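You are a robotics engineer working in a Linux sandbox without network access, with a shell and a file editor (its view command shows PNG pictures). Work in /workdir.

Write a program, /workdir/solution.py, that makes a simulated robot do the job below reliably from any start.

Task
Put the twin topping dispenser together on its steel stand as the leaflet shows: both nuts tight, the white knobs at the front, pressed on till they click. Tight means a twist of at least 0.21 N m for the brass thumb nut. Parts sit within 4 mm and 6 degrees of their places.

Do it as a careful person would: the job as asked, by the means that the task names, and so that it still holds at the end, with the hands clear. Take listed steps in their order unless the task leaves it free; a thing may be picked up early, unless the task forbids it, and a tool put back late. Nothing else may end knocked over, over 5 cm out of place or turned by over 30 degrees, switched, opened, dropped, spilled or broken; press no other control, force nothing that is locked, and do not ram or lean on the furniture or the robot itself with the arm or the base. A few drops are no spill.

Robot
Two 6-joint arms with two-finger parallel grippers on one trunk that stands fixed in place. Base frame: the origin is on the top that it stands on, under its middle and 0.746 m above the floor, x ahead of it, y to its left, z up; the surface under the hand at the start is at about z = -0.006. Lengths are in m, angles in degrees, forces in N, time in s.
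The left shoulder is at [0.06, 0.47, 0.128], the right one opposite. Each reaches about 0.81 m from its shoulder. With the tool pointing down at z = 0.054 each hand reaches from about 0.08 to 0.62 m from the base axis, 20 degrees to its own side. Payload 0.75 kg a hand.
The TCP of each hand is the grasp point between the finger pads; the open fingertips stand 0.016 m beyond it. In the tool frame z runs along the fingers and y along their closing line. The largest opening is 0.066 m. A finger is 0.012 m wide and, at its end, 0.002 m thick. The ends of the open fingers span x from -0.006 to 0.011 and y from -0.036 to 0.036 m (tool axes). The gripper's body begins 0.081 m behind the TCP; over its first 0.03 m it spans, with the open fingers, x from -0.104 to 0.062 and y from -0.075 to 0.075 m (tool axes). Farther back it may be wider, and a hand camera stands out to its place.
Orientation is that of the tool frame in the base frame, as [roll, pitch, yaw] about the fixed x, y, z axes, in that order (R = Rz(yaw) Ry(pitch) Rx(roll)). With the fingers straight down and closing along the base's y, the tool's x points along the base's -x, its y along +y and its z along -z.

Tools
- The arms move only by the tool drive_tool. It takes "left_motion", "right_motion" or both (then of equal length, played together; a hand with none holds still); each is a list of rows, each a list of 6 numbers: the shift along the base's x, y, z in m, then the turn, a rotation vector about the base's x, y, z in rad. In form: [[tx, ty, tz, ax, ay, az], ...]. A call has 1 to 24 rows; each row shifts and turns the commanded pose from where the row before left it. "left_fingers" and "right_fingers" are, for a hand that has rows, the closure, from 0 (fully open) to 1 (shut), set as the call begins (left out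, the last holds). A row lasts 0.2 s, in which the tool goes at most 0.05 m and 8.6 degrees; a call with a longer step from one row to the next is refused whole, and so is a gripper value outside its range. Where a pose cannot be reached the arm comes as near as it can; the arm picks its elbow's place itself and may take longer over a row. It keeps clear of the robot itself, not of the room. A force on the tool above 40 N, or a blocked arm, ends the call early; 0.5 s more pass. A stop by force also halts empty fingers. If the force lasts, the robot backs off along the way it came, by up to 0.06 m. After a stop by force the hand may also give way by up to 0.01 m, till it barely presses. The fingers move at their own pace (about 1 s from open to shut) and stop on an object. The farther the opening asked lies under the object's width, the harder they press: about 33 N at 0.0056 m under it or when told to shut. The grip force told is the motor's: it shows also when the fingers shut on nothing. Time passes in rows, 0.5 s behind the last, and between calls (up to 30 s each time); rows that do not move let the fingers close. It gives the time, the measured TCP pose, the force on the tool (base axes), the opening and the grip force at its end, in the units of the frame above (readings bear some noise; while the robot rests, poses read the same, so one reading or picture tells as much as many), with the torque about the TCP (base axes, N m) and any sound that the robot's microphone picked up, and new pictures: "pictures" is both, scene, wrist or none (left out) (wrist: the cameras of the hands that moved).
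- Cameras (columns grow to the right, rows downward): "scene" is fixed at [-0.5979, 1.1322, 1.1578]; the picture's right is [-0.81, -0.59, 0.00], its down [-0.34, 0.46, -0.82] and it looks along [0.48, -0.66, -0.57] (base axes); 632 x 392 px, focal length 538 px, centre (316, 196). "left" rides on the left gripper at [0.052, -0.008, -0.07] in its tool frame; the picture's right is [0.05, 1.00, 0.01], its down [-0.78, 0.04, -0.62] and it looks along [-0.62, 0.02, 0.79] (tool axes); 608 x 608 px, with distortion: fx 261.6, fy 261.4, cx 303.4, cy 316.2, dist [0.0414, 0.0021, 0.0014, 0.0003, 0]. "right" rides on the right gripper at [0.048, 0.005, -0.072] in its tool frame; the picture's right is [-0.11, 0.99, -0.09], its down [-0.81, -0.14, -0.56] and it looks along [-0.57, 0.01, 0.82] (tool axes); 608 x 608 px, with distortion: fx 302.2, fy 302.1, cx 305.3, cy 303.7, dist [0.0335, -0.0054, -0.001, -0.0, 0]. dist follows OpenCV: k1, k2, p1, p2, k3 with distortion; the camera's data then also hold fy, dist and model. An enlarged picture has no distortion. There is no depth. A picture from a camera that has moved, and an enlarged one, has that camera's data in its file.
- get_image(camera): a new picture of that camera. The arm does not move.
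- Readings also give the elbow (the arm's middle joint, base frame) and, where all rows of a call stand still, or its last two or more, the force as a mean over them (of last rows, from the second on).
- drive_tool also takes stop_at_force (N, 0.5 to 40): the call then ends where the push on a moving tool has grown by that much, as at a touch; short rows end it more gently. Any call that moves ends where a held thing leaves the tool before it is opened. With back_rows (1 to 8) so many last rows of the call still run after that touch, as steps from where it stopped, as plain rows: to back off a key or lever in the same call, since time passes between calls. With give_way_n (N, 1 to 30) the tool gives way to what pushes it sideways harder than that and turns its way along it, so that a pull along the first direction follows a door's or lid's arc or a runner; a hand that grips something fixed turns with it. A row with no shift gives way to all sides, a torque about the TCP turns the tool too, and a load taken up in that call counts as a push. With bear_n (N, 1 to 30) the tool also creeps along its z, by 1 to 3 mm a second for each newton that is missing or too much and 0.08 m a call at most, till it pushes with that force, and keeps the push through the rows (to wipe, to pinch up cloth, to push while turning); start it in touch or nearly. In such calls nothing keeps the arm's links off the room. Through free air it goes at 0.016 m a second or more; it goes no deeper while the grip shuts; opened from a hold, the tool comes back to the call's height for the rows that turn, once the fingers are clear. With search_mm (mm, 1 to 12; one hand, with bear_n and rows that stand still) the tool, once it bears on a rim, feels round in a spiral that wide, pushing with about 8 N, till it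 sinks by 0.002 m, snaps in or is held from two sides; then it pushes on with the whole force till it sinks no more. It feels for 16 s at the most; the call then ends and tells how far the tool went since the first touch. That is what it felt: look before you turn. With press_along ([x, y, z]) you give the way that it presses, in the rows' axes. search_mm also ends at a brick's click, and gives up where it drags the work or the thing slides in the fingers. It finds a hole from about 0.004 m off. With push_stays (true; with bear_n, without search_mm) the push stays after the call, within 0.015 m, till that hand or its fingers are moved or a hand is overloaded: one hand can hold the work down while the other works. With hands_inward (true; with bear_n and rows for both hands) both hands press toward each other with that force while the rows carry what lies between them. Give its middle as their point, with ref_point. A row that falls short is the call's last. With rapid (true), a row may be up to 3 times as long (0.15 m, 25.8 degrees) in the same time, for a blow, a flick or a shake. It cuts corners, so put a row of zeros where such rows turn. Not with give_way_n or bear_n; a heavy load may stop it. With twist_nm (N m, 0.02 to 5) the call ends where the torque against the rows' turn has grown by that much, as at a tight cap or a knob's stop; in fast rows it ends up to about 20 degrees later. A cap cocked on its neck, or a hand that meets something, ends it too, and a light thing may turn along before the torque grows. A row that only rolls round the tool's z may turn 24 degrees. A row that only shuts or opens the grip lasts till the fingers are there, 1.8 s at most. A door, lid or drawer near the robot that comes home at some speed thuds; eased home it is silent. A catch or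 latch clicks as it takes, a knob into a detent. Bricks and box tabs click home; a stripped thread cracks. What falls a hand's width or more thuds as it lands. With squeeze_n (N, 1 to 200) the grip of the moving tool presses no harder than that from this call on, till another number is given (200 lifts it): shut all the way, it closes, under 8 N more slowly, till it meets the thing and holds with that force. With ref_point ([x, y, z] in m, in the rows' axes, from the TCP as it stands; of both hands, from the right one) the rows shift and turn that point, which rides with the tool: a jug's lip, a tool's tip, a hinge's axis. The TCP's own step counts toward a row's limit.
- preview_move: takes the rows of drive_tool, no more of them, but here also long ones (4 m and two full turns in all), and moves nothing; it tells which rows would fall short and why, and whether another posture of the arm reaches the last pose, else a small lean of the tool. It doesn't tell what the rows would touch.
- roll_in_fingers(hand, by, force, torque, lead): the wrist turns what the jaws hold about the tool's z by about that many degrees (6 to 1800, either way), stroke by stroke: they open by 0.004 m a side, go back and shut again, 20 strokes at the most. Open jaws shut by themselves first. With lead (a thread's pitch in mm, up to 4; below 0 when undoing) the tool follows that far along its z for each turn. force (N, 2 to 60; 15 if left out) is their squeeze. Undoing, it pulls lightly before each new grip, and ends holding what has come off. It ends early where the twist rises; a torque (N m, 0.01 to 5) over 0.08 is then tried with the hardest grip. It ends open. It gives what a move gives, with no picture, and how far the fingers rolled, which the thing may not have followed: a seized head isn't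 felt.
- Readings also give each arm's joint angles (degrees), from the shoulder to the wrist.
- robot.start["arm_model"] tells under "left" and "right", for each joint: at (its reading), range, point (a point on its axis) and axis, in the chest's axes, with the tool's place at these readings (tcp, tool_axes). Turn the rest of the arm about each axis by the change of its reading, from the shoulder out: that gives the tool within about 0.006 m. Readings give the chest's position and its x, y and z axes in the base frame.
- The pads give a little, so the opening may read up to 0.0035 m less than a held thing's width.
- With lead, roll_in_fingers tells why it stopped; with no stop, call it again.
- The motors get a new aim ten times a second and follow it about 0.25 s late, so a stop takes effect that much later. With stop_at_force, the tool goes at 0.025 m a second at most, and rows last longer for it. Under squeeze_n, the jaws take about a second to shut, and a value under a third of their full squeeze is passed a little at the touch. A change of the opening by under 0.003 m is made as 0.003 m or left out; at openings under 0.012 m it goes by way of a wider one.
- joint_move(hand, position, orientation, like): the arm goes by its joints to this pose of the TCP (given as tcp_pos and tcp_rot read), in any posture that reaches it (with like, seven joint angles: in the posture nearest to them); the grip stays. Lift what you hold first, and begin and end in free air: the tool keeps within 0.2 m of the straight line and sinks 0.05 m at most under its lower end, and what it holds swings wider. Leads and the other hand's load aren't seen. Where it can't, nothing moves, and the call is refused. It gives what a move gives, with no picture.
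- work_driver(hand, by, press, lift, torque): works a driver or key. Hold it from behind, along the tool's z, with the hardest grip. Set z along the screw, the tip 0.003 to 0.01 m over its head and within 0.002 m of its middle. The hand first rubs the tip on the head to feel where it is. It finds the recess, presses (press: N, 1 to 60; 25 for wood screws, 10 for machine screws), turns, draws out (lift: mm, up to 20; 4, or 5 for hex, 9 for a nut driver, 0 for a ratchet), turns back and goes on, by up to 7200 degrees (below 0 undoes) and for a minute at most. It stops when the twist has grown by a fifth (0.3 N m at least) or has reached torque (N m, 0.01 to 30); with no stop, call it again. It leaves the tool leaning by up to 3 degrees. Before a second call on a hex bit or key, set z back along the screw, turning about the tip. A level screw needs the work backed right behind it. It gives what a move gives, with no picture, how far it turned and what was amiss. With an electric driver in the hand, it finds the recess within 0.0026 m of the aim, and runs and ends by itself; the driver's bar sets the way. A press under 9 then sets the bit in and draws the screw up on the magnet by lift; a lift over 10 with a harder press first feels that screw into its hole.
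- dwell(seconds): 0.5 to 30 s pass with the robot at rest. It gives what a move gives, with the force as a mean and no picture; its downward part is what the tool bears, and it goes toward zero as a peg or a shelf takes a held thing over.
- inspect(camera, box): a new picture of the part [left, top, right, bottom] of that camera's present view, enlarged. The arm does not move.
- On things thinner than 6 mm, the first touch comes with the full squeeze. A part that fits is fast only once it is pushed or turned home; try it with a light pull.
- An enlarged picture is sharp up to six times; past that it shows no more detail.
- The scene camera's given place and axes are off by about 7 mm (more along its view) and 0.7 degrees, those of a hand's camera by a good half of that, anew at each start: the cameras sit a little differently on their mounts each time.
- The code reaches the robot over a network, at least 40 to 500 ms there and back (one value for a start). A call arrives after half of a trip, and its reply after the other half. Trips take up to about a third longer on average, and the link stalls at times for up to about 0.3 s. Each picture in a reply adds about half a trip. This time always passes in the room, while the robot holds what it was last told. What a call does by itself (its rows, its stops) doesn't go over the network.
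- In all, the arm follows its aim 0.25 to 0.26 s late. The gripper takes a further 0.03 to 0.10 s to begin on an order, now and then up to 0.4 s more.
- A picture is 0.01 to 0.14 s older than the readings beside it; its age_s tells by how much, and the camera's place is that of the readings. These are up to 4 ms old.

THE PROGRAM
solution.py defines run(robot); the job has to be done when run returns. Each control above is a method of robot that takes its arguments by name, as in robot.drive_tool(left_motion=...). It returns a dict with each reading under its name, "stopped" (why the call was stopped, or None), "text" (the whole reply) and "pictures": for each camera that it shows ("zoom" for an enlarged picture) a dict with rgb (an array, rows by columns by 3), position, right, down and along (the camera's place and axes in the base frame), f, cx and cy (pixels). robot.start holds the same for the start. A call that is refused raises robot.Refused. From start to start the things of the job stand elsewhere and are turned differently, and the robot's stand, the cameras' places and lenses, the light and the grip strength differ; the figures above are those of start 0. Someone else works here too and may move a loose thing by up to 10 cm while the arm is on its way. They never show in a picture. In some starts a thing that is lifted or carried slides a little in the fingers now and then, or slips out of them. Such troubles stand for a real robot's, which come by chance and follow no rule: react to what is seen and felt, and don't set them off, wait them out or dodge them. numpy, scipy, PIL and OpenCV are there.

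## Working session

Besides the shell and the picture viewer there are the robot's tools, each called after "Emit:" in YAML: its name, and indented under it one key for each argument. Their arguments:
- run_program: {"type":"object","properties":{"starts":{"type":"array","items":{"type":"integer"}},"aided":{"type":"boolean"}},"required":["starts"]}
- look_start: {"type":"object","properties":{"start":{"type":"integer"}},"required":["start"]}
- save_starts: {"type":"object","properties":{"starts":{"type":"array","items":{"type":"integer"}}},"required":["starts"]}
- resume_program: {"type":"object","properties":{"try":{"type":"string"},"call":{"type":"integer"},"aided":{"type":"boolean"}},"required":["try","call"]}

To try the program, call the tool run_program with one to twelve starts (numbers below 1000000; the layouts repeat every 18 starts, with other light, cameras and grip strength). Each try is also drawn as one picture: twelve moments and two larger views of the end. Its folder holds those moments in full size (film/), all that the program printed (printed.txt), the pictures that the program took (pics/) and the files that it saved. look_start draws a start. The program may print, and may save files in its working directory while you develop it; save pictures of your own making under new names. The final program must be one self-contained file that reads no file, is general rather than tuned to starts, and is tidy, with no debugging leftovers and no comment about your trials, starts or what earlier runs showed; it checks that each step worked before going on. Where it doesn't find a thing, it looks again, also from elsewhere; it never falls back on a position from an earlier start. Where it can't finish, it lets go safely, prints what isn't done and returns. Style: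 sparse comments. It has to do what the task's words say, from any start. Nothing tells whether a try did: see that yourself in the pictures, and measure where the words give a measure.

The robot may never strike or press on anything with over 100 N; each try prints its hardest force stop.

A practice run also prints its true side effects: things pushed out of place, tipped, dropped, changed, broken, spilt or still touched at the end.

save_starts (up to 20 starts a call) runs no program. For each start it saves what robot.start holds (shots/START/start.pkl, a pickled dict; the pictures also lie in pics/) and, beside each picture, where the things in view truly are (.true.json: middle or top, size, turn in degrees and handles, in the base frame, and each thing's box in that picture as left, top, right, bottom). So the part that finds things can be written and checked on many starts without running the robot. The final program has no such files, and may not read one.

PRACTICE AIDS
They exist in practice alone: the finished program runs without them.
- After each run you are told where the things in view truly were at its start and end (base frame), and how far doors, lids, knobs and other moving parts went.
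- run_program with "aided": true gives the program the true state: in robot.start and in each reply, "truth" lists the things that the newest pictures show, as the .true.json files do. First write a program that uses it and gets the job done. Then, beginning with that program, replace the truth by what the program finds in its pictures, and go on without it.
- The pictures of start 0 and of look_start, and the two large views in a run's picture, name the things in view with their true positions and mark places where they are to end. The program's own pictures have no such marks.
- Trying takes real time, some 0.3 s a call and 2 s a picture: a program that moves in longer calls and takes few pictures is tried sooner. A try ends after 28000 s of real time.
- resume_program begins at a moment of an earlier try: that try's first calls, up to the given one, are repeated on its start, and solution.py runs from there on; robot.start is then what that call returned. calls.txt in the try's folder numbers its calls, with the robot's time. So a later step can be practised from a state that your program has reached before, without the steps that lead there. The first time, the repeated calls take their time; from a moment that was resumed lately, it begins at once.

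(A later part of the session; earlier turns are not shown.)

```bash
cd /workdir && ls && wc -l src/*.py dev/*.py && cat src/10_geom.py src/20_views.py
```

```text
build.py
dev
pics
runs
shots
solution.py
src
start0
   156 src/10_geom.py
   147 src/20_views.py
   116 src/30_shapes.py
    91 src/32_parts.py
    29 src/35_robot.py
   146 src/40_fit.py
   170 src/45_find.py
   243 src/60_motion.py
   122 src/65_plan.py
   131 src/70_job.py
  1369 dev/core.py
    51 dev/data.py
    23 dev/data0.py
     6 dev/ed.py
    15 dev/fake.py
    37 dev/fitkin.py
    37 dev/fitkin2.py
    44 dev/kin0.py
    19 dev/mont.py
    11 dev/offline.py
    23 dev/pick_survey.py
    14 dev/plot.py
    93 dev/shapefit.py
    17 dev/t_find.py
    79 dev/texba.py
     8 dev/x_a.py
    57 dev/x_dev.py
    28 dev/x_fric.py
    13 dev/x_fric2.py
    15 dev/x_survey.py
  3310 total
"""Assembles the twin topping dispenser: dish, bridge, nuts, chutes, wheels, hoppers, knobs, lids."""
import copy
import functools
import itertools

import cv2
import numpy as np
from scipy.sparse.csgraph import dijkstra
from scipy.spatial import ConvexHull
from scipy.spatial.transform import Rotation

MM = 1e-3
DEG = np.pi / 180


class Failed(Exception):
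    """A step did not work."""


# ---------------------------------------------------------------- poses

def shift(x=0.0, y=0.0, z=0.0):
    T = np.eye(4)
    T[:3, 3] = x, y, z
    return T


def turn(x=0.0, y=0.0, z=0.0):
    T = np.eye(4)
    T[:3, :3] = cv2.Rodrigues(np.array([x, y, z], float))[0]
    return T


def inv(T):
    out = np.eye(4)
    out[:3, :3] = T[:3, :3].T
    out[:3, 3] = -T[:3, 3] @ T[:3, :3]
    return out


def apply(T, points):
    return np.asarray(points) @ T[:3, :3].T + T[:3, 3]


def between(A, B):
    """Shift and rotation vector that lead from pose A to pose B."""
    return np.r_[B[:3, 3] - A[:3, 3], Rotation.from_matrix(B[:3, :3] @ A[:3, :3].T).as_rotvec()]


def stepped(T, step):
    out = turn(*step[3:6]) @ T
    out[:3, 3] = T[:3, 3] + step[:3]
    return out


def apart(A, B):
    step = between(A, B)
    return norm(step[:3]), norm(step[3:])


def heading(T):
    return np.arctan2(T[1, 0], T[0, 0])


def norm(v):
    return np.sqrt(np.sum(np.square(v), axis=-1))


def unit(v):
    return v / np.maximum(norm(v), 1e-12)[..., None]


DOWN = turn(y=np.pi)


# ---------------------------------------------------------------- arm model

UPPER_ARM = np.array([0.0595, 0.0, 0.3])
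FOREARM = 0.3
WRIST_TO_TCP = 0.1997
JOINT_LOW = np.array([-168, -98, 20, -168, 12, -168]) * DEG
JOINT_HIGH = np.array([168, 67, 170, 168, 122, 168]) * DEG
# spread of the joint offsets, of the camera's pose on its bracket and of the pose of the arm's foot
ERROR_SPREAD = np.r_[np.array([0.7, 0.7, 0.7, 2, 2, 4]) * DEG, np.repeat([4 * MM, 0.3 * DEG, 2 * MM, 0.2 * DEG], 3)]


def read_pose(reply, side):
    T = shift(*reply[side + "_tcp_pos"])
    T[:3, :3] = Rotation.from_euler("xyz", reply[side + "_tcp_rot"], degrees=True).as_matrix()
    return T


def camera_pose(picture):
    T = shift(*picture["position"])
    u, _, v = np.linalg.svd(np.array([picture["right"], picture["down"], picture["along"]]).T)
    T[:3, :3] = u @ v
    return T


class Chain:
    """Kinematics of one arm, with the errors of its joint readings and of its camera's place."""

    def __init__(self, side, start):
        self.side = side
        model = start["arm_model"][side]
        self.shoulder = np.add(model["point"][1], start["chest position"])
        self.out = np.sign(self.shoulder[1])
        mirrored = np.sign(model["axis"][0][2])
        self.signs = np.array([mirrored, 1, 1, mirrored, 1, mirrored])
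        self.bracket = inv(read_pose(start, side)) @ camera_pose(start["pictures"][side])
        self.set_errors(np.zeros(18))

    def set_errors(self, errors):
        self.errors, self.offsets = errors, errors[:6]
        self.mount = stepped(self.bracket, errors[6:12])
        self.foot = stepped(shift(*self.shoulder), errors[12:]) @ shift(*-self.shoulder)

    def actual(self, q):
        """Where the tool truly is at these joint readings."""
        return self.foot @ self.forward(q + self.offsets)

    def readings(self, T):
        """The joint readings at which the tool truly has this pose."""
        return self.inverse(inv(self.foot) @ T) - self.offsets

    def frames(self, q):
        upper = shift(*self.shoulder) @ turn(z=q[0]) @ turn(y=q[1])
        fore = upper @ shift(*UPPER_ARM) @ turn(y=q[2])
        wrist = fore @ shift(z=FOREARM) @ turn(z=q[3])
        return upper, fore, wrist, wrist @ turn(y=q[4]) @ turn(z=q[5]) @ shift(z=WRIST_TO_TCP)

    def forward(self, q):
        return self.frames(q)[3]

    def jacobian(self, q, point):
        upper, fore, wrist, tool = (T[:3] for T in self.frames(q))
        axes = np.array([[0, 0, 1], upper[:, 1], fore[:, 1], fore[:, 2], wrist[:, 1], tool[:, 2]])
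        pivots = np.array([upper[:, 3]] * 2 + [fore[:, 3]] + [wrist[:, 3]] * 3)
        return np.r_[np.cross(axes, point - pivots).T, axes.T]

    def inverse(self, T):
        """Joint angles for a tool pose; the arm is stretched toward a pose that is too far."""
        w = T[:3, 3] - T[:3, 2] * WRIST_TO_TCP - self.shoulder
        length, kink = norm(UPPER_ARM), np.arctan2(UPPER_ARM[0], UPPER_ARM[2])
        bend = np.arccos(np.clip((w @ w - length ** 2 - FOREARM ** 2) / (2 * length * FOREARM), -1, 1))
        q0 = np.arctan2(w[1], w[0])
        q1 = (np.arctan2(np.hypot(w[0], w[1]), w[2]) - kink
              - np.arctan2(FOREARM * np.sin(bend), length + FOREARM * np.cos(bend)))
        M = (turn(z=q0) @ turn(y=q1 + bend + kink))[:3, :3].T @ T[:3, :3]
        return np.array([q0, q1, bend + kink, np.arctan2(M[1, 2], M[0, 2]),
                         np.arccos(np.clip(M[2, 2], -1, 1)), np.arctan2(M[2, 1], -M[2, 0])])

    def leeway(self, T):
        """How far the nearest joint is from the end of its range; below zero the pose is out of reach."""
        q = self.readings(T)
        return min((q - JOINT_LOW).min(), (JOINT_HIGH - q).min())
# ---------------------------------------------------------------- pictures and self-calibration

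TOP_X, TOP_Y = (-0.10, 0.76), (-0.64, 0.64)
CELL = 2 * MM


class View:
    """A hand camera's picture, with the state of both arms when it was taken."""

    def __init__(self, picture, arm, arms, reply):
        self.rgb = np.ascontiguousarray(picture["rgb"])
        self.size = np.array(self.rgb.shape[1::-1])
        self.focal = np.array([picture["f"], picture.get("fy", picture["f"])])
        self.centre = np.array([picture["cx"], picture["cy"]]) - 0.5
        self.dist = np.array(picture.get("dist", np.zeros(5)), float)
        self.arm = arm
        self.joints = {a: a.inverse(read_pose(reply, a.side)) for a in arms}
        self.joints[arm] = arm.inverse(camera_pose(picture) @ inv(arm.bracket))
        self.widths = {a: reply[a.side + "_gripper_width"] for a in arms}
        self.tones = blur(32 * np.sqrt(self.rgb.astype(np.float32) + 20), 0.6)
        self.grain = 1.3 * float(np.median(norm(self.tones[::3, 2::3] - self.tones[::3, :-2:3]))) + 0.5
        self.field = None
        self.place()

    def place(self):
        self.tools = {a: a.actual(q) for a, q in self.joints.items()}
        self.pose = self.tools[self.arm] @ self.arm.mount
        self.fingers = robot_mask(self)
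        self.links = [body for a in self.joints
                      for body in robot_bodies(a, self.joints[a], self.widths[a])[3 * (a is self.arm):]]

    def seen_from(self, pose):
        other = copy.copy(self)
        other.pose = pose
        return other

    @property
    def eye(self):
        return self.pose[:3, 3]

    def project(self, points):
        c = (points - self.eye) @ self.pose[:3, :3]
        depth = np.maximum(c[..., 2], 1e-3)
        x, y = c[..., 0] / depth, c[..., 1] / depth
        k1, k2, p1, p2, _ = self.dist
        r2 = np.minimum(x * x + y * y, 4.5)
        gain = 1 + k1 * r2 + k2 * r2 * r2 + np.clip(2 * (p1 * y + p2 * x), -0.1, 0.1)
        return np.stack([x * gain + p2 * r2, y * gain + p1 * r2], -1) * self.focal + self.centre

    def shows(self, pixels, margin=0):
        return ((pixels >= margin) & (pixels <= self.size - 1 - margin)).all(-1)

    def pixel_size(self, point):
        return max((point - self.eye) @ self.pose[:3, 2], 0.02) / self.focal[0]


def sample(image, pixels):
    pixels = np.clip(pixels, -9999, 9999).astype(np.float32)
    return cv2.remap(image, pixels[..., 0], pixels[..., 1], cv2.INTER_LINEAR, borderMode=cv2.BORDER_REPLICATE)


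def blur(image, sigma):
    return cv2.GaussianBlur(image, (0, 0), sigma)


def level_grid(z, cell=CELL, xs=TOP_X, ys=TOP_Y):
    x, y = np.meshgrid(np.arange(*xs, cell), np.arange(*ys, cell), indexing="ij")
    return np.stack([x, y, np.full_like(x, z)], -1)


def top_texture(view, table):
    """The table's faint pattern as seen from above, and where this view shows it."""
    grid = level_grid(table)
    pixels = view.project(grid)
    height, distance = view.eye[2] - table, norm(grid - view.eye)
    grey = np.log(view.rgb.astype(np.float32).mean(2) + 5)
    flat = sample(blur(grey, max(0.3, 0.45 * CELL * view.focal[0] / height)), pixels)
    pattern = blur(flat, 0.8) - blur(flat, 2.5)
    usable = view.shows(pixels, 2) & (sample(view.fingers, pixels) == 0)
    usable &= (np.abs(pattern) < 0.06) & (height > 0.4 * distance) & (distance < 0.7)
    usable = cv2.erode(usable.astype(np.float32), np.ones((5, 5)))
    return pattern * usable, usable


def vertex_offset(before, peak, after):
    return 0.5 * (before - after) / np.minimum(before - 2 * peak + after, -1e-9)


def texture_matches(views, table, reach):
    """Pairs of rays from two views that meet at the same spot of the table."""
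    half, stride = 11, 16
    textures = [top_texture(v, table) for v in views]
    cover = np.array([cv2.blur(usable, (2 * half + 1,) * 2)[::stride, ::stride] for _, usable in textures])
    grid, wide, matches = level_grid(table), half + reach, []
    for a, b in itertools.product(range(3, cover.shape[1] - 3), range(3, cover.shape[2] - 3)):
        row, col = a * stride, b * stride
        for i, j in itertools.combinations(np.flatnonzero(cover[:, a, b] > 0.85), 2):
            patch = textures[i][0][row - half:row + half + 1, col - half:col + half + 1]
            field = textures[j][0][row - wide:row + wide + 1, col - wide:col + wide + 1]
            fit = cv2.matchTemplate(field, patch, cv2.TM_CCOEFF_NORMED)
            _, best, _, (u, v) = cv2.minMaxLoc(fit)
            if 0.66 < best < 0.9999 and 0 < min(u, v) and max(u, v) < 2 * reach:
                move = [v - reach + vertex_offset(*fit[v - 1:v + 2, u]), u - reach + vertex_offset(*fit[v, u - 1:u + 2]), 0]
                matches.append(np.r_[i, j, apply(inv(views[i].pose), grid[row, col]),
                                     apply(inv(views[j].pose), grid[row, col] + CELL * np.array(move))])
    return np.array(matches).reshape(-1, 8)


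def calibration_step(views, arms, table, matches, scatter):
    poses = np.array([v.pose for v in views])
    effect = np.zeros((len(views), 6, 37))
    for i, v in enumerate(views):
        first = 18 * arms.index(v.arm)
        effect[i, :, first:first + 6] = v.arm.jacobian(v.joints[v.arm] + v.arm.offsets, v.eye)
        effect[i, :, first + 6:first + 12] = np.kron(np.eye(2), v.tools[v.arm][:3, :3])
        effect[i, :, first + 12:first + 18] = np.eye(6)
        effect[i, :3, first + 15:first + 18] = np.cross(np.eye(3), v.eye - v.arm.shoulder).T
    effect[:, 2, 36] = -1
    gap, slope = 0, 0
    for k, sign in enumerate((1, -1)):
        i = matches[:, k].astype(int)
        ray = np.einsum("nab,nb->na", poses[i, :3, :3], matches[:, 2 + 3 * k:5 + 3 * k])
        ray *= ((table - poses[i, 2, 3]) / ray[:, 2])[:, None]
        slide = np.concatenate([np.tile(np.eye(2), (len(i), 1, 1)), -(ray[:, :2] / ray[:, 2:])[..., None]], 2)
        gap = gap + sign * (poses[i, :2, 3] + ray[:, :2])
        slope = slope + sign * np.concatenate([slide, np.cross(ray[:, None], slide)], 2) @ effect[i]
    weight = np.repeat(1 / (1 + (norm(gap) / scatter) ** 2) ** 2, 2) / max(scatter, 2 * MM) ** 2
    slope = slope.reshape(-1, 37)
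    stiffness = np.r_[ERROR_SPREAD, ERROR_SPREAD, 0.02] ** -2
    state = np.r_[arms[0].errors, arms[1].errors, table]
    state -= np.linalg.solve(slope.T * weight @ slope + np.diag(stiffness),
                             slope.T @ (weight * gap.ravel()) + stiffness * state)
    arms[0].set_errors(state[:18])
    arms[1].set_errors(state[18:36])
    for v in views:
        v.place()
    return state[36], int((norm(gap) < MM).sum())


def calibrate(views, arms, table=0.0):
    """Finds the arms' errors and the table's height from the table's pattern; also counts the spots that agree."""
    agreeing = 0
    for reach, scatters in ((30, (60, 30, 15, 8, 4, 2)), (12, (10, 4, 2, 1)), (3, (1, 1))):
        matches = texture_matches(views, table, reach)
        for scatter in scatters if len(matches) else ():
            table, agreeing = calibration_step(views, arms, table, matches, scatter * MM)
    return table, agreeing
```

```bash
cd /workdir && cat src/30_shapes.py src/32_parts.py src/35_robot.py
```

```text
# ---------------------------------------------------------------- shapes

class Solid:
    """A convex body between two rings of corners, given in mm."""

    def __init__(self, low, high):
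        self.rings = np.array([low, high], float) * MM

    def moved(self, T):
        return Solid(*apply(T, self.rings) / MM)

    def planes(self):
        """Outward planes: the sides, then the two ends."""
        low, high = self.rings
        normals = np.r_[np.cross(np.roll(high, -1, 0) - low, high - np.roll(low, -1, 0)),
                        np.cross(self.rings, np.roll(self.rings, -1, 1)).sum(1)]
        normals /= norm(normals)[:, None]
        corners = self.rings.reshape(-1, 3)
        normals *= np.sign(np.sum(normals * (np.r_[low, self.rings[:, 0]] - corners.mean(0)), 1))[:, None]
        return np.c_[normals, -(corners @ normals.T).max(0)]

    def edges(self):
        """Start, end and the normals of the two faces of each edge."""
        low, high = self.rings
        normals = self.planes()[:, :3]
        sides = normals[:-2]
        ends = [(ring, np.roll(ring, -1, 0), sides, np.tile(n, (len(ring), 1))) for ring, n in zip(self.rings, normals[-2:])]
        return np.concatenate([np.stack(e, 1) for e in ends + [(low, high, sides, np.roll(sides, 1, 0))]])


def span(extent):
    return extent if np.ndim(extent) else (-extent, extent)


def rectangle(x, y, z):
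    (x0, x1), (y0, y1) = span(x), span(y)
    return [(x0, y0, z), (x1, y0, z), (x1, y1, z), (x0, y1, z)]


def rounded(x, y, z, radius):
    return [(sx * (x - radius) + radius * np.cos(a), sy * (y - radius) + radius * np.sin(a), z)
            for k, (sx, sy) in enumerate(((1, 1), (-1, 1), (-1, -1), (1, -1)))
            for a in (k + np.linspace(0, 1, 5)) * np.pi / 2]


def circle(radius, z, y=0.0):
    return [(radius * np.cos(a), y + radius * np.sin(a), z) for a in np.arange(24) * np.pi / 12]


def box(x, y, z):
    return Solid(*(rectangle(x, y, end) for end in span(z)))


def rod(radius, z, y=0.0):
    return Solid(*(circle(radius, end, y) for end in span(z)))


def hole(radius, z, facing, y=0.0, T=np.eye(4)):
    """The rim of a round hole in a face, as edges."""
    ring = apply(T, np.array(circle(radius, z, y)) * MM)
    normal = np.tile(T[:3, 2] * facing, (len(ring), 1))
    return np.stack([ring, np.roll(ring, -1, 0), normal, normal], 1)


def paired(*solids):
    return list(solids) + [s.moved(turn(z=np.pi)) for s in solids]


class Shape:
    """A union of solids, with points along the edges that a camera can see."""

    def __init__(self, solids, holes=(), scale=1.0, spacing=MM):
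        self.solids = [Solid(*s.rings * scale / MM) for s in solids]
        planes = [s.planes() for s in self.solids]
        self.planes = np.concatenate(planes)
        self.starts = np.cumsum([0] + [len(p) for p in planes[:-1]])
        self.corners = np.concatenate([s.rings.reshape(-1, 3) for s in self.solids])
        self.low, self.high = self.corners.min(0), self.corners.max(0)
        self.middle = (self.low + self.high) / 2
        self.radius = norm(self.corners - self.middle).max()
        self.edges = np.concatenate([s.edges() for s in self.solids] + [h * [[scale], [scale], [1], [1]] for h in holes])
        counts = np.ceil(norm(self.edges[:, 1] - self.edges[:, 0]) / spacing).astype(int)
        which = np.repeat(np.arange(len(counts)), counts)
        share = np.concatenate([(np.arange(n) + 0.5) / n for n in counts])
        a, b, n1, n2 = self.edges[which].transpose(1, 0, 2)
        points = a + (b - a) * share[:, None]
        bend = np.sum(n1 * n2, 1)
        beside = [self.depth(points + 0.12 * MM * d) < 0 for d in (unit(n1 - n2) + n1 / 4, unit(n2 - n1) + n2 / 4, unit(n1 + n2))]
        filled = np.sum(beside, 0)
        real = np.where(bend > 0.9, ~beside[2], (filled == 0) | (filled == 2))
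        self.which, self.share = which[real], share[real]
        self.points, self.tangents = points[real], unit(b - a)[real]
        self.normals = np.stack([n1, n2])[:, real]
        self.smooth = ((bend > 0.9) & (bend < 0.9999))[real]
        self.lengths = (norm(b - a) / counts[which])[real]
        pool = np.r_[self.corners[ConvexHull(self.corners).vertices], self.points]
        self.sparse = pool[np.unique(np.round(pool / (self.radius / 14 + MM)), axis=0, return_index=True)[1]]

    def depth(self, points):
        """Roughly the distance of points from the shape; below zero inside it."""
        heights = points @ self.planes[:, :3].T + self.planes[:, 3]
        return np.maximum.reduceat(heights, self.starts, axis=1).min(1)

    def hides(self, eye, points):
        """For each point and solid, whether the solid lies on the line of sight."""
        far = points @ self.planes[:, :3].T + self.planes[:, 3] + 0.08 * MM
        near = self.planes[:, :3] @ eye + self.planes[:, 3] + 0.08 * MM
        fall = near - far
        crossing = near / np.where(np.abs(fall) < 1e-12, 1e-12, fall)
        enters = np.maximum.reduceat(np.where(fall >= 0, crossing, 0), self.starts, axis=1)
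        leaves = np.minimum.reduceat(np.where(fall < 0, crossing, 1), self.starts, axis=1)
        return np.maximum(enters, 0) < np.minimum(leaves, 1)

    def facing(self, eye):
        front = np.sum(self.normals * (eye - self.points), 2) > 0
        return np.flatnonzero(np.where(self.smooth, front[0] != front[1], front.any(0)))
# ---------------------------------------------------------------- the dispenser's parts, in mm
# In a part's frame x runs from front to back, y along the bridge and z up.

ALONG_X = turn(y=np.pi / 2)
POST_Y, POST_TOP, STUD_TOP, WINDOW_Y = 125, 105, 125, 50


def wall(*rings):
    """A closed wall from its outer bottom, outer top, inner top and inner bottom ring."""
    rings = np.array(rings, float)
    return [Solid(rings[:, i - 1], rings[:, i]) for i in range(rings.shape[1])]


def bar(length, y, z, radius):
    """A bar along x with rounded edges."""
    ends = (rounded(np.ptp(z) / 2, np.ptp(span(y)) / 2, end, radius) for end in span(length))
    return Solid(*ends).moved(shift(0, np.mean(span(y)) * MM, np.mean(z) * MM) @ ALONG_X)


def stand_solids():
    across = turn(z=np.pi / 2)
    plate = [bar(56.3, 139.4, (0, 13.5), 3.1), bar(136.3, 59.4, (0, 13.5), 3.1).moved(across)]
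    ribs = paired(bar(69.7, (29.5, 33.3), (11, 17), 0.9).moved(across), bar(23.6, (86.5, 90.5), (11, 17), 0.9))
    post = [rod(7, (13, 103.4), POST_Y), Solid(circle(7, 103.4, POST_Y), circle(5.8, POST_TOP, POST_Y))]
    stud = [rod(3.95, (POST_TOP, 124), POST_Y), Solid(circle(3.95, 124, POST_Y), circle(2.9, STUD_TOP, POST_Y))]
    return plate + ribs + paired(*post, *stud), []


def dish_solids():
    floor = Solid(rounded(24, 81.6, 0, 5.5), rounded(24, 81.6, 2.8, 5.5))
    return [floor] + wall(rounded(26.2, 83.8, 0, 7.5), rounded(28, 85.2, 20, 7.5),
                          rounded(25.8, 83, 20, 5.5), rounded(24, 81.6, 0, 5.5)), []


def bridge_solids():
    z = (0.15, 7.85)
    holes = [hole(4.6, end, facing, y) for y in (-POST_Y, POST_Y) for end, facing in zip(z, (-1, 1))]
    return [box(15.6, 31.4, z)] + paired(box((15.6, 27.9), 139.7, z), box(15.6, (68.6, 139.7), z)), holes


def nut_solids():
    solids = [rod(15, (1, 15)), Solid(circle(15, 15), circle(14, 16)), Solid(circle(15, 1), circle(14, 0))]
    return solids, [hole(4.3, 16, 1), hole(4.3, 0, -1)]


def notched_tube(z, beside_notch):
    return paired(box(23, (25, 28), z), box((20, 23), (6.8, 25), z), box((20, 23), (-25, -6.8), z),
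                  box((20, 23), 6.8, beside_notch))


def chute_solids():
    floor = paired(box(20, (15, 25), (24, 27)), box((12, 20), 15, (24, 27)))
    spout = paired(box(15, (15, 18), (0, 24)), box((12, 15), 15, (0, 24)))
    return notched_tube((24, 54), (24, 46.5)) + floor + spout, []


def wheel_solids():
    paddles = [box(1, 22.5, 18).moved(turn(z=k * np.pi / 3)) for k in range(3)]
    shaft = [rod(6, (-44.5, 26)), Solid(circle(4.6, -46), circle(6, -44.5)), rod(9.9, 18)]
    return [s.moved(ALONG_X) for s in shaft + paddles], []


def hopper_solids():
    tabs = paired(box(20, (28.5, 31.5), (0, 18)), box((23.5, 26.5), (11, 25), (0, 18)),
                  box((23.5, 26.5), (-25, -11), (0, 18)))
    funnel = wall(rectangle(23, 28, 36), rectangle(48, 28, 66), rectangle(45, 25, 66), rectangle(20, 25, 36))
    top = paired(box(48, (25, 28), (66, 125)), box((45, 48), 25, (66, 125)))
    return notched_tube((10, 36), (15.5, 36)) + tabs + funnel + top, []


def knob_solids():
    solids = [rod(17.2, (-11, 13)), Solid(circle(15.2, -13), circle(17.2, -11))]
    return [s.moved(ALONG_X) for s in solids], [hole(7.75, 13, 1, T=ALONG_X)]


def lid_solids():
    return [box(43.7, 23.7, (0, 8)), box(49, 29, (8, 12)), box(18.5, 6, (12, 28))], []


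def leaflet_solids():
    return [Solid(rectangle(94, 205, 0), rectangle((55, 58), 205, 259))], []


SOLIDS = {"stand": stand_solids, "dish": dish_solids, "bridge": bridge_solids, "nut": nut_solids,
          "chute": chute_solids, "wheel": wheel_solids, "hopper": hopper_solids, "knob": knob_solids,
          "lid": lid_solids, "leaflet": leaflet_solids}


@functools.lru_cache(maxsize=64)
def shape_of(kind, scale):
    return Shape(*SOLIDS[kind](), scale)
FINGER = Shape([Solid(rectangle((-3, 6.3), (0, 2), 16), rectangle((-18, 26), (1, 19), -39)),
                Solid(rectangle((-18, 28), (1, 21), -39), rectangle((-21, 31), (1.5, 24), -48)),
                box((-21, 30), (1.5, 25), (-82, -48))])
PALM = Shape([box((-24, 28), 76, (-114, -80)), box((25, 66), 18, (-102, -76)), box(24, 28, (-215, -114)),
              box((-106, -20), 36, (-148, -100))])
LINK = Shape([box(28, 32, (-30, 325))])
FOOT = Shape([box((-200, 105), 108, (-10, 20)), rod(75, (20, 170))])
POLE = Shape([rod(60, (-10, 40)), box((-150, 45), 35, (40, 800))])


def robot_bodies(arm, joints, width):
    """Shapes and poses of the fingers, the palm, the forearm and the upper arm."""
    upper, fore, _, tool = (arm.foot @ T for T in arm.frames(joints + arm.offsets))
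    return hand_bodies(tool, width) + [(LINK, fore), (LINK, upper)]


def hand_bodies(tool, width):
    return [(FINGER, tool @ shift(y=width / 2)), (FINGER, tool @ np.diag([1, -1, 1, 1]) @ shift(y=width / 2)), (PALM, tool)]


def robot_mask(view):
    """Where the camera's own fingers fill its picture."""
    mask = np.zeros(view.rgb.shape[:2], np.uint8)
    for shape, pose in hand_bodies(view.tools[view.arm], view.widths[view.arm])[:2]:
        points = apply(pose, shape.points)
        pixels = view.project(points[(points - view.eye) @ view.pose[:3, 2] > 0.01])
        cv2.fillConvexPoly(mask, cv2.convexHull(pixels.astype(np.int32)), 1)
    grow = 2 * int(0.014 * view.focal[0]) + 1
    return cv2.dilate(mask, np.ones((grow, grow), np.uint8))
```

```bash
cd /workdir && cat src/40_fit.py src/45_find.py
```

```text
# ---------------------------------------------------------------- fitting shapes to edges

class Body:
    """A shape with a pose: in the base frame or, while an arm holds it, in that arm's tool frame."""

    def __init__(self, kind, shape, pose):
        self.kind, self.shape, self.pose = kind, shape, pose
        self.holder, self.agreement = None, 0.0

    @property
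    def placed(self):
        return self.holder.tool @ self.pose if self.holder else self.pose

    def frame(self, view):
        return view.tools[self.holder] if self.holder else np.eye(4)

    def pose_in(self, view):
        return self.frame(view) @ self.pose


def hidden(eye, points, blockers):
    """Which points lie behind one of the (shape, pose) pairs."""
    out = np.zeros(len(points), bool)
    rays = points - eye
    for shape, pose in blockers:
        middle = apply(pose, shape.middle) - eye
        nearest = np.clip(rays @ middle / np.sum(rays * rays, 1), 0, 1)[:, None] * rays
        near = np.flatnonzero(~out & (norm(nearest - middle) < shape.radius))
        if len(near):
            back = inv(pose)
            out[near] = shape.hides(apply(back, eye), apply(back, points[near])).any(1)
    return out


class Outline:
    """The edge points of a body that a view shows, and the picture's edges beside each."""

    def __init__(self, view, body, others=(), gap=3.5):
        self.view, self.body = view, body
        shape, pose = body.shape, body.pose_in(view)
        eye = apply(inv(pose), view.eye)
        index = shape.facing(eye)
        points = apply(pose, shape.points[index])
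        pixels = view.project(points)
        along = view.project(apply(pose, shape.points[index] + shape.tangents[index] * 1e-4)) - pixels
        run = np.cumsum(norm(along) * shape.lengths[index] / 1e-4) // gap
        keep = np.flatnonzero((np.diff(run, prepend=-1) > 0) & view.shows(pixels, 5))
        if len(keep):
            keep = keep[sample(view.fingers, pixels[None, keep])[0] == 0]
            keep = keep[~shape.hides(eye, shape.points[index[keep]]).any(1)]
            blockers = [(b.shape, b.pose_in(view)) for b in others if b is not body] + view.links
            keep = keep[~hidden(view.eye, points[keep], blockers)]
        self.index, self.pixels, self.along = index[keep], pixels[keep], unit(along[keep])
        self.across = self.along[:, ::-1] * [1, -1]
        self.pixel_size = view.pixel_size(apply(pose, shape.middle))

    def __len__(self):
        return len(self.index)

    def search(self, reach):
        """Finds the edges within so many pixels: their offsets across the outline, and their clearness from 0 to 1."""
        steps = np.arange(-reach - 2, reach + 3)
        spots = (self.pixels[:, None, None] + self.along[:, None, None] * np.arange(-2.4, 3, 1.6)[:, None, None]
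                 + self.across[:, None, None] * steps[:, None])
        strips = sample(self.view.tones, spots.reshape(len(self), -1, 2)).reshape(len(self), 4, -1, 3).mean(1)
        slope = norm(strips[:, 2:] - strips[:, :-2])
        before, here, after = slope[:, :-2], slope[:, 1:-1], slope[:, 2:]
        strongest = cv2.dilate(slope, np.ones((1, 7)))[:, 1:-1]
        peak = (here > before) & (here >= after) & (here > 0.3 * strongest)
        strength = np.maximum(here - self.view.grain, 0) * peak
        self.clearness = strength / (strength + 2 * self.view.grain + 4)
        self.offsets = steps[2:-2] + np.clip(vertex_offset(before, here, after), -0.5, 0.5)
        return self

    def points(self):
        return apply(self.body.pose_in(self.view), self.body.shape.points[self.index])

    def misses(self, tolerance):
        """Each point's distance to its likeliest edge, in pixels, and that edge's weight."""
        moved = np.sum((self.view.project(self.points()) - self.pixels) * self.across, 1)
        gaps = self.offsets - moved[:, None]
        likely = self.clearness * np.exp(-0.5 * (gaps / tolerance) ** 2)
        best = np.arange(len(self)), likely.argmax(1)
        return gaps[best], likely[best]

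    def gradients(self):
        points = self.points()
        moved = self.view.project(points[:, None] + np.eye(3) * 1e-5) - self.view.project(points)[:, None]
        return np.sum(moved * self.across[:, None], 2) / 1e-5


VIEW_SPREAD = np.repeat([0.7 * MM, 0.12 * DEG], 3)
LYING = np.array([20 * MM, 20 * MM, 0.7 * MM, 0.05 * DEG, 0.05 * DEG, 20 * DEG])


def fit(spreads, views, others=(), start=3 * MM, end=0.3 * MM, steady=True):
    """Moves bodies till their outlines lie on the pictures' edges.

    Each body is tied to its present pose by its spread, given in the base frame. Unless the views are steady they are
    corrected as well, which makes the bodies' poses exact relative to each other.
    """
    bodies = list(spreads)
    stations = {}
    for view in views:
        stations.setdefault(view.joints[view.arm].round(3).tobytes(), []).append(view)
    stiffness = np.concatenate(list(spreads.values()) + [VIEW_SPREAD * (1e-3 if steady else 1)] * len(stations)) ** -2
    state = np.zeros(len(stiffness))
    for tolerance in np.geomspace(start, end, int(np.log2(start / end) * 1.3) + 2):
        outlines = []
        for (j, station), (i, body) in itertools.product(enumerate(stations.values()), enumerate(bodies)):
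            for outline in filter(None, (Outline(view, body, others) for view in station)):
                width = np.clip(tolerance / outline.pixel_size, 0.8, 16)
                columns = np.r_[6 * i + np.arange(6), 6 * (len(bodies) + j) + np.arange(6)]
                outlines.append((outline.search(int(3 * width) + 2), width, columns))
        for _ in range(4):
            normal, pull = np.diag(stiffness), -stiffness * state
            for outline, width, columns in outlines:
                view, points, slope = outline.view, outline.points(), outline.gradients()
                miss, weight = outline.misses(width)
                effect = np.c_[slope, np.cross(points - outline.body.pose_in(view)[:3, 3], slope),
                               -slope, -np.cross(points - view.eye, slope)]
                weighted = effect.T * weight / (1.5 * width) ** 2
                normal[np.ix_(columns, columns)] += weighted @ effect
                pull[columns] += weighted @ miss
            steps = np.linalg.solve(normal, pull)
            state += steps
            steps = steps.reshape(-1, 6)
            for body, step in zip(bodies, steps):
                body.pose = inv(body.frame(views[-1])) @ stepped(body.pose_in(views[-1]), step)
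            for station, step in zip(stations.values(), steps[len(bodies):]):
                for view in station:
                    view.pose = stepped(view.pose, step)


def agreement(body, views, others=(), tolerance=0.6 * MM):
    """How much of a body's outline lies on edges of the pictures, from 0 to 1."""
    weights = [np.zeros(15)]
    for outline in filter(None, (Outline(view, body, others) for view in views)):
        width = np.clip(tolerance / outline.pixel_size, 0.9, 4)
        weights.append(outline.search(int(3 * width)).misses(width)[1])
    return np.concatenate(weights).mean()


def best_views(body, views, others, count):
    shown = np.array([len(Outline(view, body, others)) for view in views])
    return [views[i] for i in np.argsort(-shown)[:count] if shown[i] > 0.25 * shown.max()]
# ---------------------------------------------------------------- finding things on the table

COUNTS = {"stand": 1, "bridge": 1, "leaflet": 1, "dish": 1, "wheel": 2, "nut": 2, "knob": 2, "lid": 2, "chute": 2, "hopper": 2}
# brightness, redness and blueness against the table's, each with its spread
COLOURS = {"table": ((0, 0, 0), (0.25, 0.04, 0.035)),
           "stand": ((0.45, 0.1, 0.08), (0.35, 0.09, 0.09)),
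           "leaflet": ((0.3, 0.09, 0.05), (0.3, 0.09, 0.09)),
           "knob": ((0.55, 0.11, 0.08), (0.25, 0.09, 0.09)),
           "bridge": ((-0.4, -0.04, 0.4), (0.45, 0.15, 0.12)),
           "dish": ((-0.75, 0.09, 0.12), (0.45, 0.09, 0.09)),
           "lid": ((-0.6, 0.09, 0.12), (0.45, 0.09, 0.09)),
           "chute": ((-0.65, 0.05, 0.13), (0.45, 0.09, 0.09)),
           "hopper": ((-0.25, 0.05, 0.12), (0.3, 0.07, 0.07)),
           "wheel": ((-0.45, 1.05, 0.1), (0.5, 0.25, 0.22)),
           "nut": ((-0.3, 0.28, -0.8), (0.4, 0.22, 0.22))}
SURE = 0.36
HEIGHTS = {"bridge": 11.3, "wheel": 20, "knob": 22}


def top_colours(views, table):
    """The table and what lies on it, seen from above in the terms of COLOURS; not a number where no view shows it."""
    grid, layers = level_grid(table + 18 * MM), []
    for view in views:
        pixels = view.project(grid)
        seen = view.shows(pixels, 2) & (sample(view.fingers, pixels) == 0) & (view.eye[2] - table > 0.5 * norm(grid - view.eye))
        layer = np.log(sample(view.rgb, pixels).astype(np.float32) + 8)
        if seen.any():
            green = layer[seen] @ [-1, 2, -1]
            layer -= np.median(layer[seen][green >= np.quantile(green, 0.3)], 0)
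        layers.append(np.where(seen[..., None], layer, np.nan))
    layers = np.sort(layers, 0)
    median = np.take_along_axis(layers, (np.isfinite(layers).sum(0, keepdims=True) - 1) // 2, 0)[0]
    colours = median @ np.array([[1 / 3, 1, 0], [1 / 3, -1, -1], [1 / 3, 0, 1]])
    colours[..., 0] = np.maximum(colours[..., 0], -0.9)
    return colours


def table_area(colours):
    bare = cv2.morphologyEx(np.uint8(norm(colours / COLOURS["table"][1]) < 2), cv2.MORPH_OPEN, np.ones((5, 5)))
    patches = cv2.findContours(bare, cv2.RETR_EXTERNAL, cv2.CHAIN_APPROX_SIMPLE)[0]
    inner = [p for p in patches if cv2.contourArea(p) > 300 and np.abs(TOP_Y[0] + CELL * p[..., 0]).min() < 0.45]
    top = cv2.fillConvexPoly(np.zeros_like(bare), cv2.convexHull(np.concatenate(inner)), 1) if inner else bare
    return cv2.dilate(top, np.ones((15, 15)))


def likeness(colours, kind):
    own, table = (np.exp(-0.5 * norm((colours - COLOURS[k][0]) / COLOURS[k][1]) ** 2) for k in (kind, "table"))
    return np.nan_to_num(own / (own + table + 0.1)).astype(np.float32)


def stamp(image, corners, origin, value):
    """Fills the ground under these corners in a map of the table."""
    cells = np.round((corners[:, :2] - origin) / CELL).astype(np.int32)
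    return cv2.fillConvexPoly(image, cv2.convexHull(cells[:, ::-1].copy()), value)


def spots(like, shape, count):
    """The places and headings where a map of likeness best has this shape."""
    corners = shape.corners[shape.corners[:, 2] < 0.045]
    half = int(norm(corners[:, :2]).max() / CELL) + 6
    best, headings = np.full(like.shape, -1.0), np.zeros(like.shape)
    for angle in np.arange(-90, 90, 3 if shape.radius > 0.07 else 15) * DEG:
        inside = stamp(np.zeros((2 * half + 1,) * 2, np.float32), apply(turn(z=angle), corners), -half * CELL, 1)
        around = cv2.dilate(inside, np.ones((9, 9))) - inside
        score = cv2.filter2D(like, -1, inside / inside.sum() - 0.6 * around / around.sum(), borderType=cv2.BORDER_CONSTANT)
        best, headings = np.maximum(best, score), np.where(score > best, angle, headings)
    grid = level_grid(0)
    for _ in range(count):
        peak = np.unravel_index(best.argmax(), best.shape)
        if best[peak] < 0.12:
            return
        yield grid[peak][:2], headings[peak]
        best[norm(grid - grid[peak]) < 0.035] = -1


def edge_field(view):
    """The picture's edges as their doubled directions, spread over a few pixels."""
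    if view.field is None:
        dx, dy = (cv2.Sobel(view.tones, cv2.CV_32F, *order, scale=0.25) for order in ((1, 0), (0, 1)))
        doubled = np.stack([(dx * dx - dy * dy).sum(2), 2 * (dx * dy).sum(2)], -1)
        slope = np.sqrt(norm(doubled))
        strength = np.maximum(slope - view.grain, 0)
        clearness = strength / (cv2.dilate(strength, np.ones((5, 5))) + 2 * view.grain + 4)
        view.field = blur(unit(doubled) * clearness[..., None], 1.0)
    return view.field


def slide(body, views, reach):
    """Shifts a body over the table to where its outline best meets the edges, and tells how well."""
    steps = np.arange(-reach, reach + MM, 2 * MM)
    shifts = np.stack(np.meshgrid(steps, steps), -1).reshape(-1, 2).astype(np.float32)
    total, count = np.zeros(len(shifts)), 10
    for view in views:
        outline = Outline(view, body, gap=6)
        if outline:
            points = outline.points()[:, None]
            motion = (view.project(points + np.eye(3)[:2] * MM) - view.project(points)).astype(np.float32) / MM
            x, y = outline.across.T
            field = sample(edge_field(view), outline.pixels[:, None].astype(np.float32) + shifts @ motion)
            total += np.einsum("psk,kp->s", field, np.float32([x * x - y * y, 2 * x * y]))
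            count += len(outline)
    body.pose = shift(*shifts[total.argmax()]) @ body.pose
    return total.max() / count


def headings_to_try(kind, shape, guess):
    if kind in ("stand", "bridge", "dish", "leaflet"):
        return guess + np.arange(-5, 6) * DEG
    whole = {"nut": DEG, "wheel": 2 * np.pi, "knob": 2 * np.pi}.get(kind, np.pi)
    return np.arange(0, whole, 5 * MM / norm(shape.high[:2]))


def match(kind, shape, poses, views, others, reach):
    """The body that fits best from these rough poses."""
    trials = [Body(kind, shape, pose) for pose in poses]
    views = best_views(trials[0], views, others, 7)
    if not views:
        return trials[0]
    trials = sorted(trials, key=lambda body: -slide(body, views[:4], reach))[:4]
    for body in trials:
        fit({body: LYING}, views, others, 2 * MM, 0.5 * MM)
        body.agreement = agreement(body, views, others)
    return max(trials, key=lambda body: body.agreement)


def find(kind, count, scale, table, colours, views, others, fixtures):
    """Up to so many bodies of a kind that are not among the others."""
    shape, like = shape_of(kind, scale), likeness(colours, kind)
    if kind != "leaflet":
        like *= table_area(colours)
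    for taken, pose in fixtures + [(b.shape, b.placed) for b in others]:
        corners = apply(pose, taken.corners)
        if corners[:, 2].min() < table + 0.045:
            stamp(like, corners[corners[:, 2] < table + 0.045], (TOP_X[0], TOP_Y[0]), 0)
    found = []
    for place, guess in spots(like, shape, 14):
        level = shift(*place, table + HEIGHTS.get(kind, 0) * MM * scale)
        if len(found) < count and all(apart(level, b.pose)[0] > 0.75 * shape.radius for b in found):
            poses = [level @ turn(z=angle) for angle in headings_to_try(kind, shape, guess)]
            body = match(kind, shape, poses, views, others + found, np.clip(shape.radius / 3, 0.014, 0.04))
            if body.agreement > SURE and all(apart(body.pose, b.pose)[0] > 0.025 for b in others + found):
                found.append(body)
    return found


def rough_scale(kinds, table, colours, views):
    """The scale that these kinds of large things share."""
    scales = np.arange(0.89, 1.135, 0.01).round(2)
    scores = np.zeros(len(scales))
    for kind in kinds:
        shape = shape_of(kind, 1.0)
        for place, guess in spots(likeness(colours, kind), shape, 1):
            level = shift(*place, table + HEIGHTS.get(kind, 0) * MM)
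            trials = [Body(kind, shape, level @ turn(z=angle)) for angle in headings_to_try(kind, shape, guess)]
            near = best_views(trials[0], views, [], 4)
            pose = max(trials, key=lambda body: slide(body, near, 0.036)).pose
            scores += [slide(Body(kind, shape_of(kind, scale), pose), near, 0.036) for scale in scales]
    return scales[scores.argmax()]


def growth(bodies, views, others):
    """By what factor the pictures show these bodies larger than their shapes."""
    moment, weight = 0.0, 1e-9
    for body, view in itertools.product(bodies, views):
        outline = Outline(view, body, others)
        if outline:
            miss, trust = outline.search(5).misses(2)
            effect = np.sum(outline.gradients() * (outline.points() - body.pose[:3, 3]), 1)
            moment, weight = moment + trust @ (effect * miss), weight + trust @ effect ** 2
    return 1 + moment / weight
```

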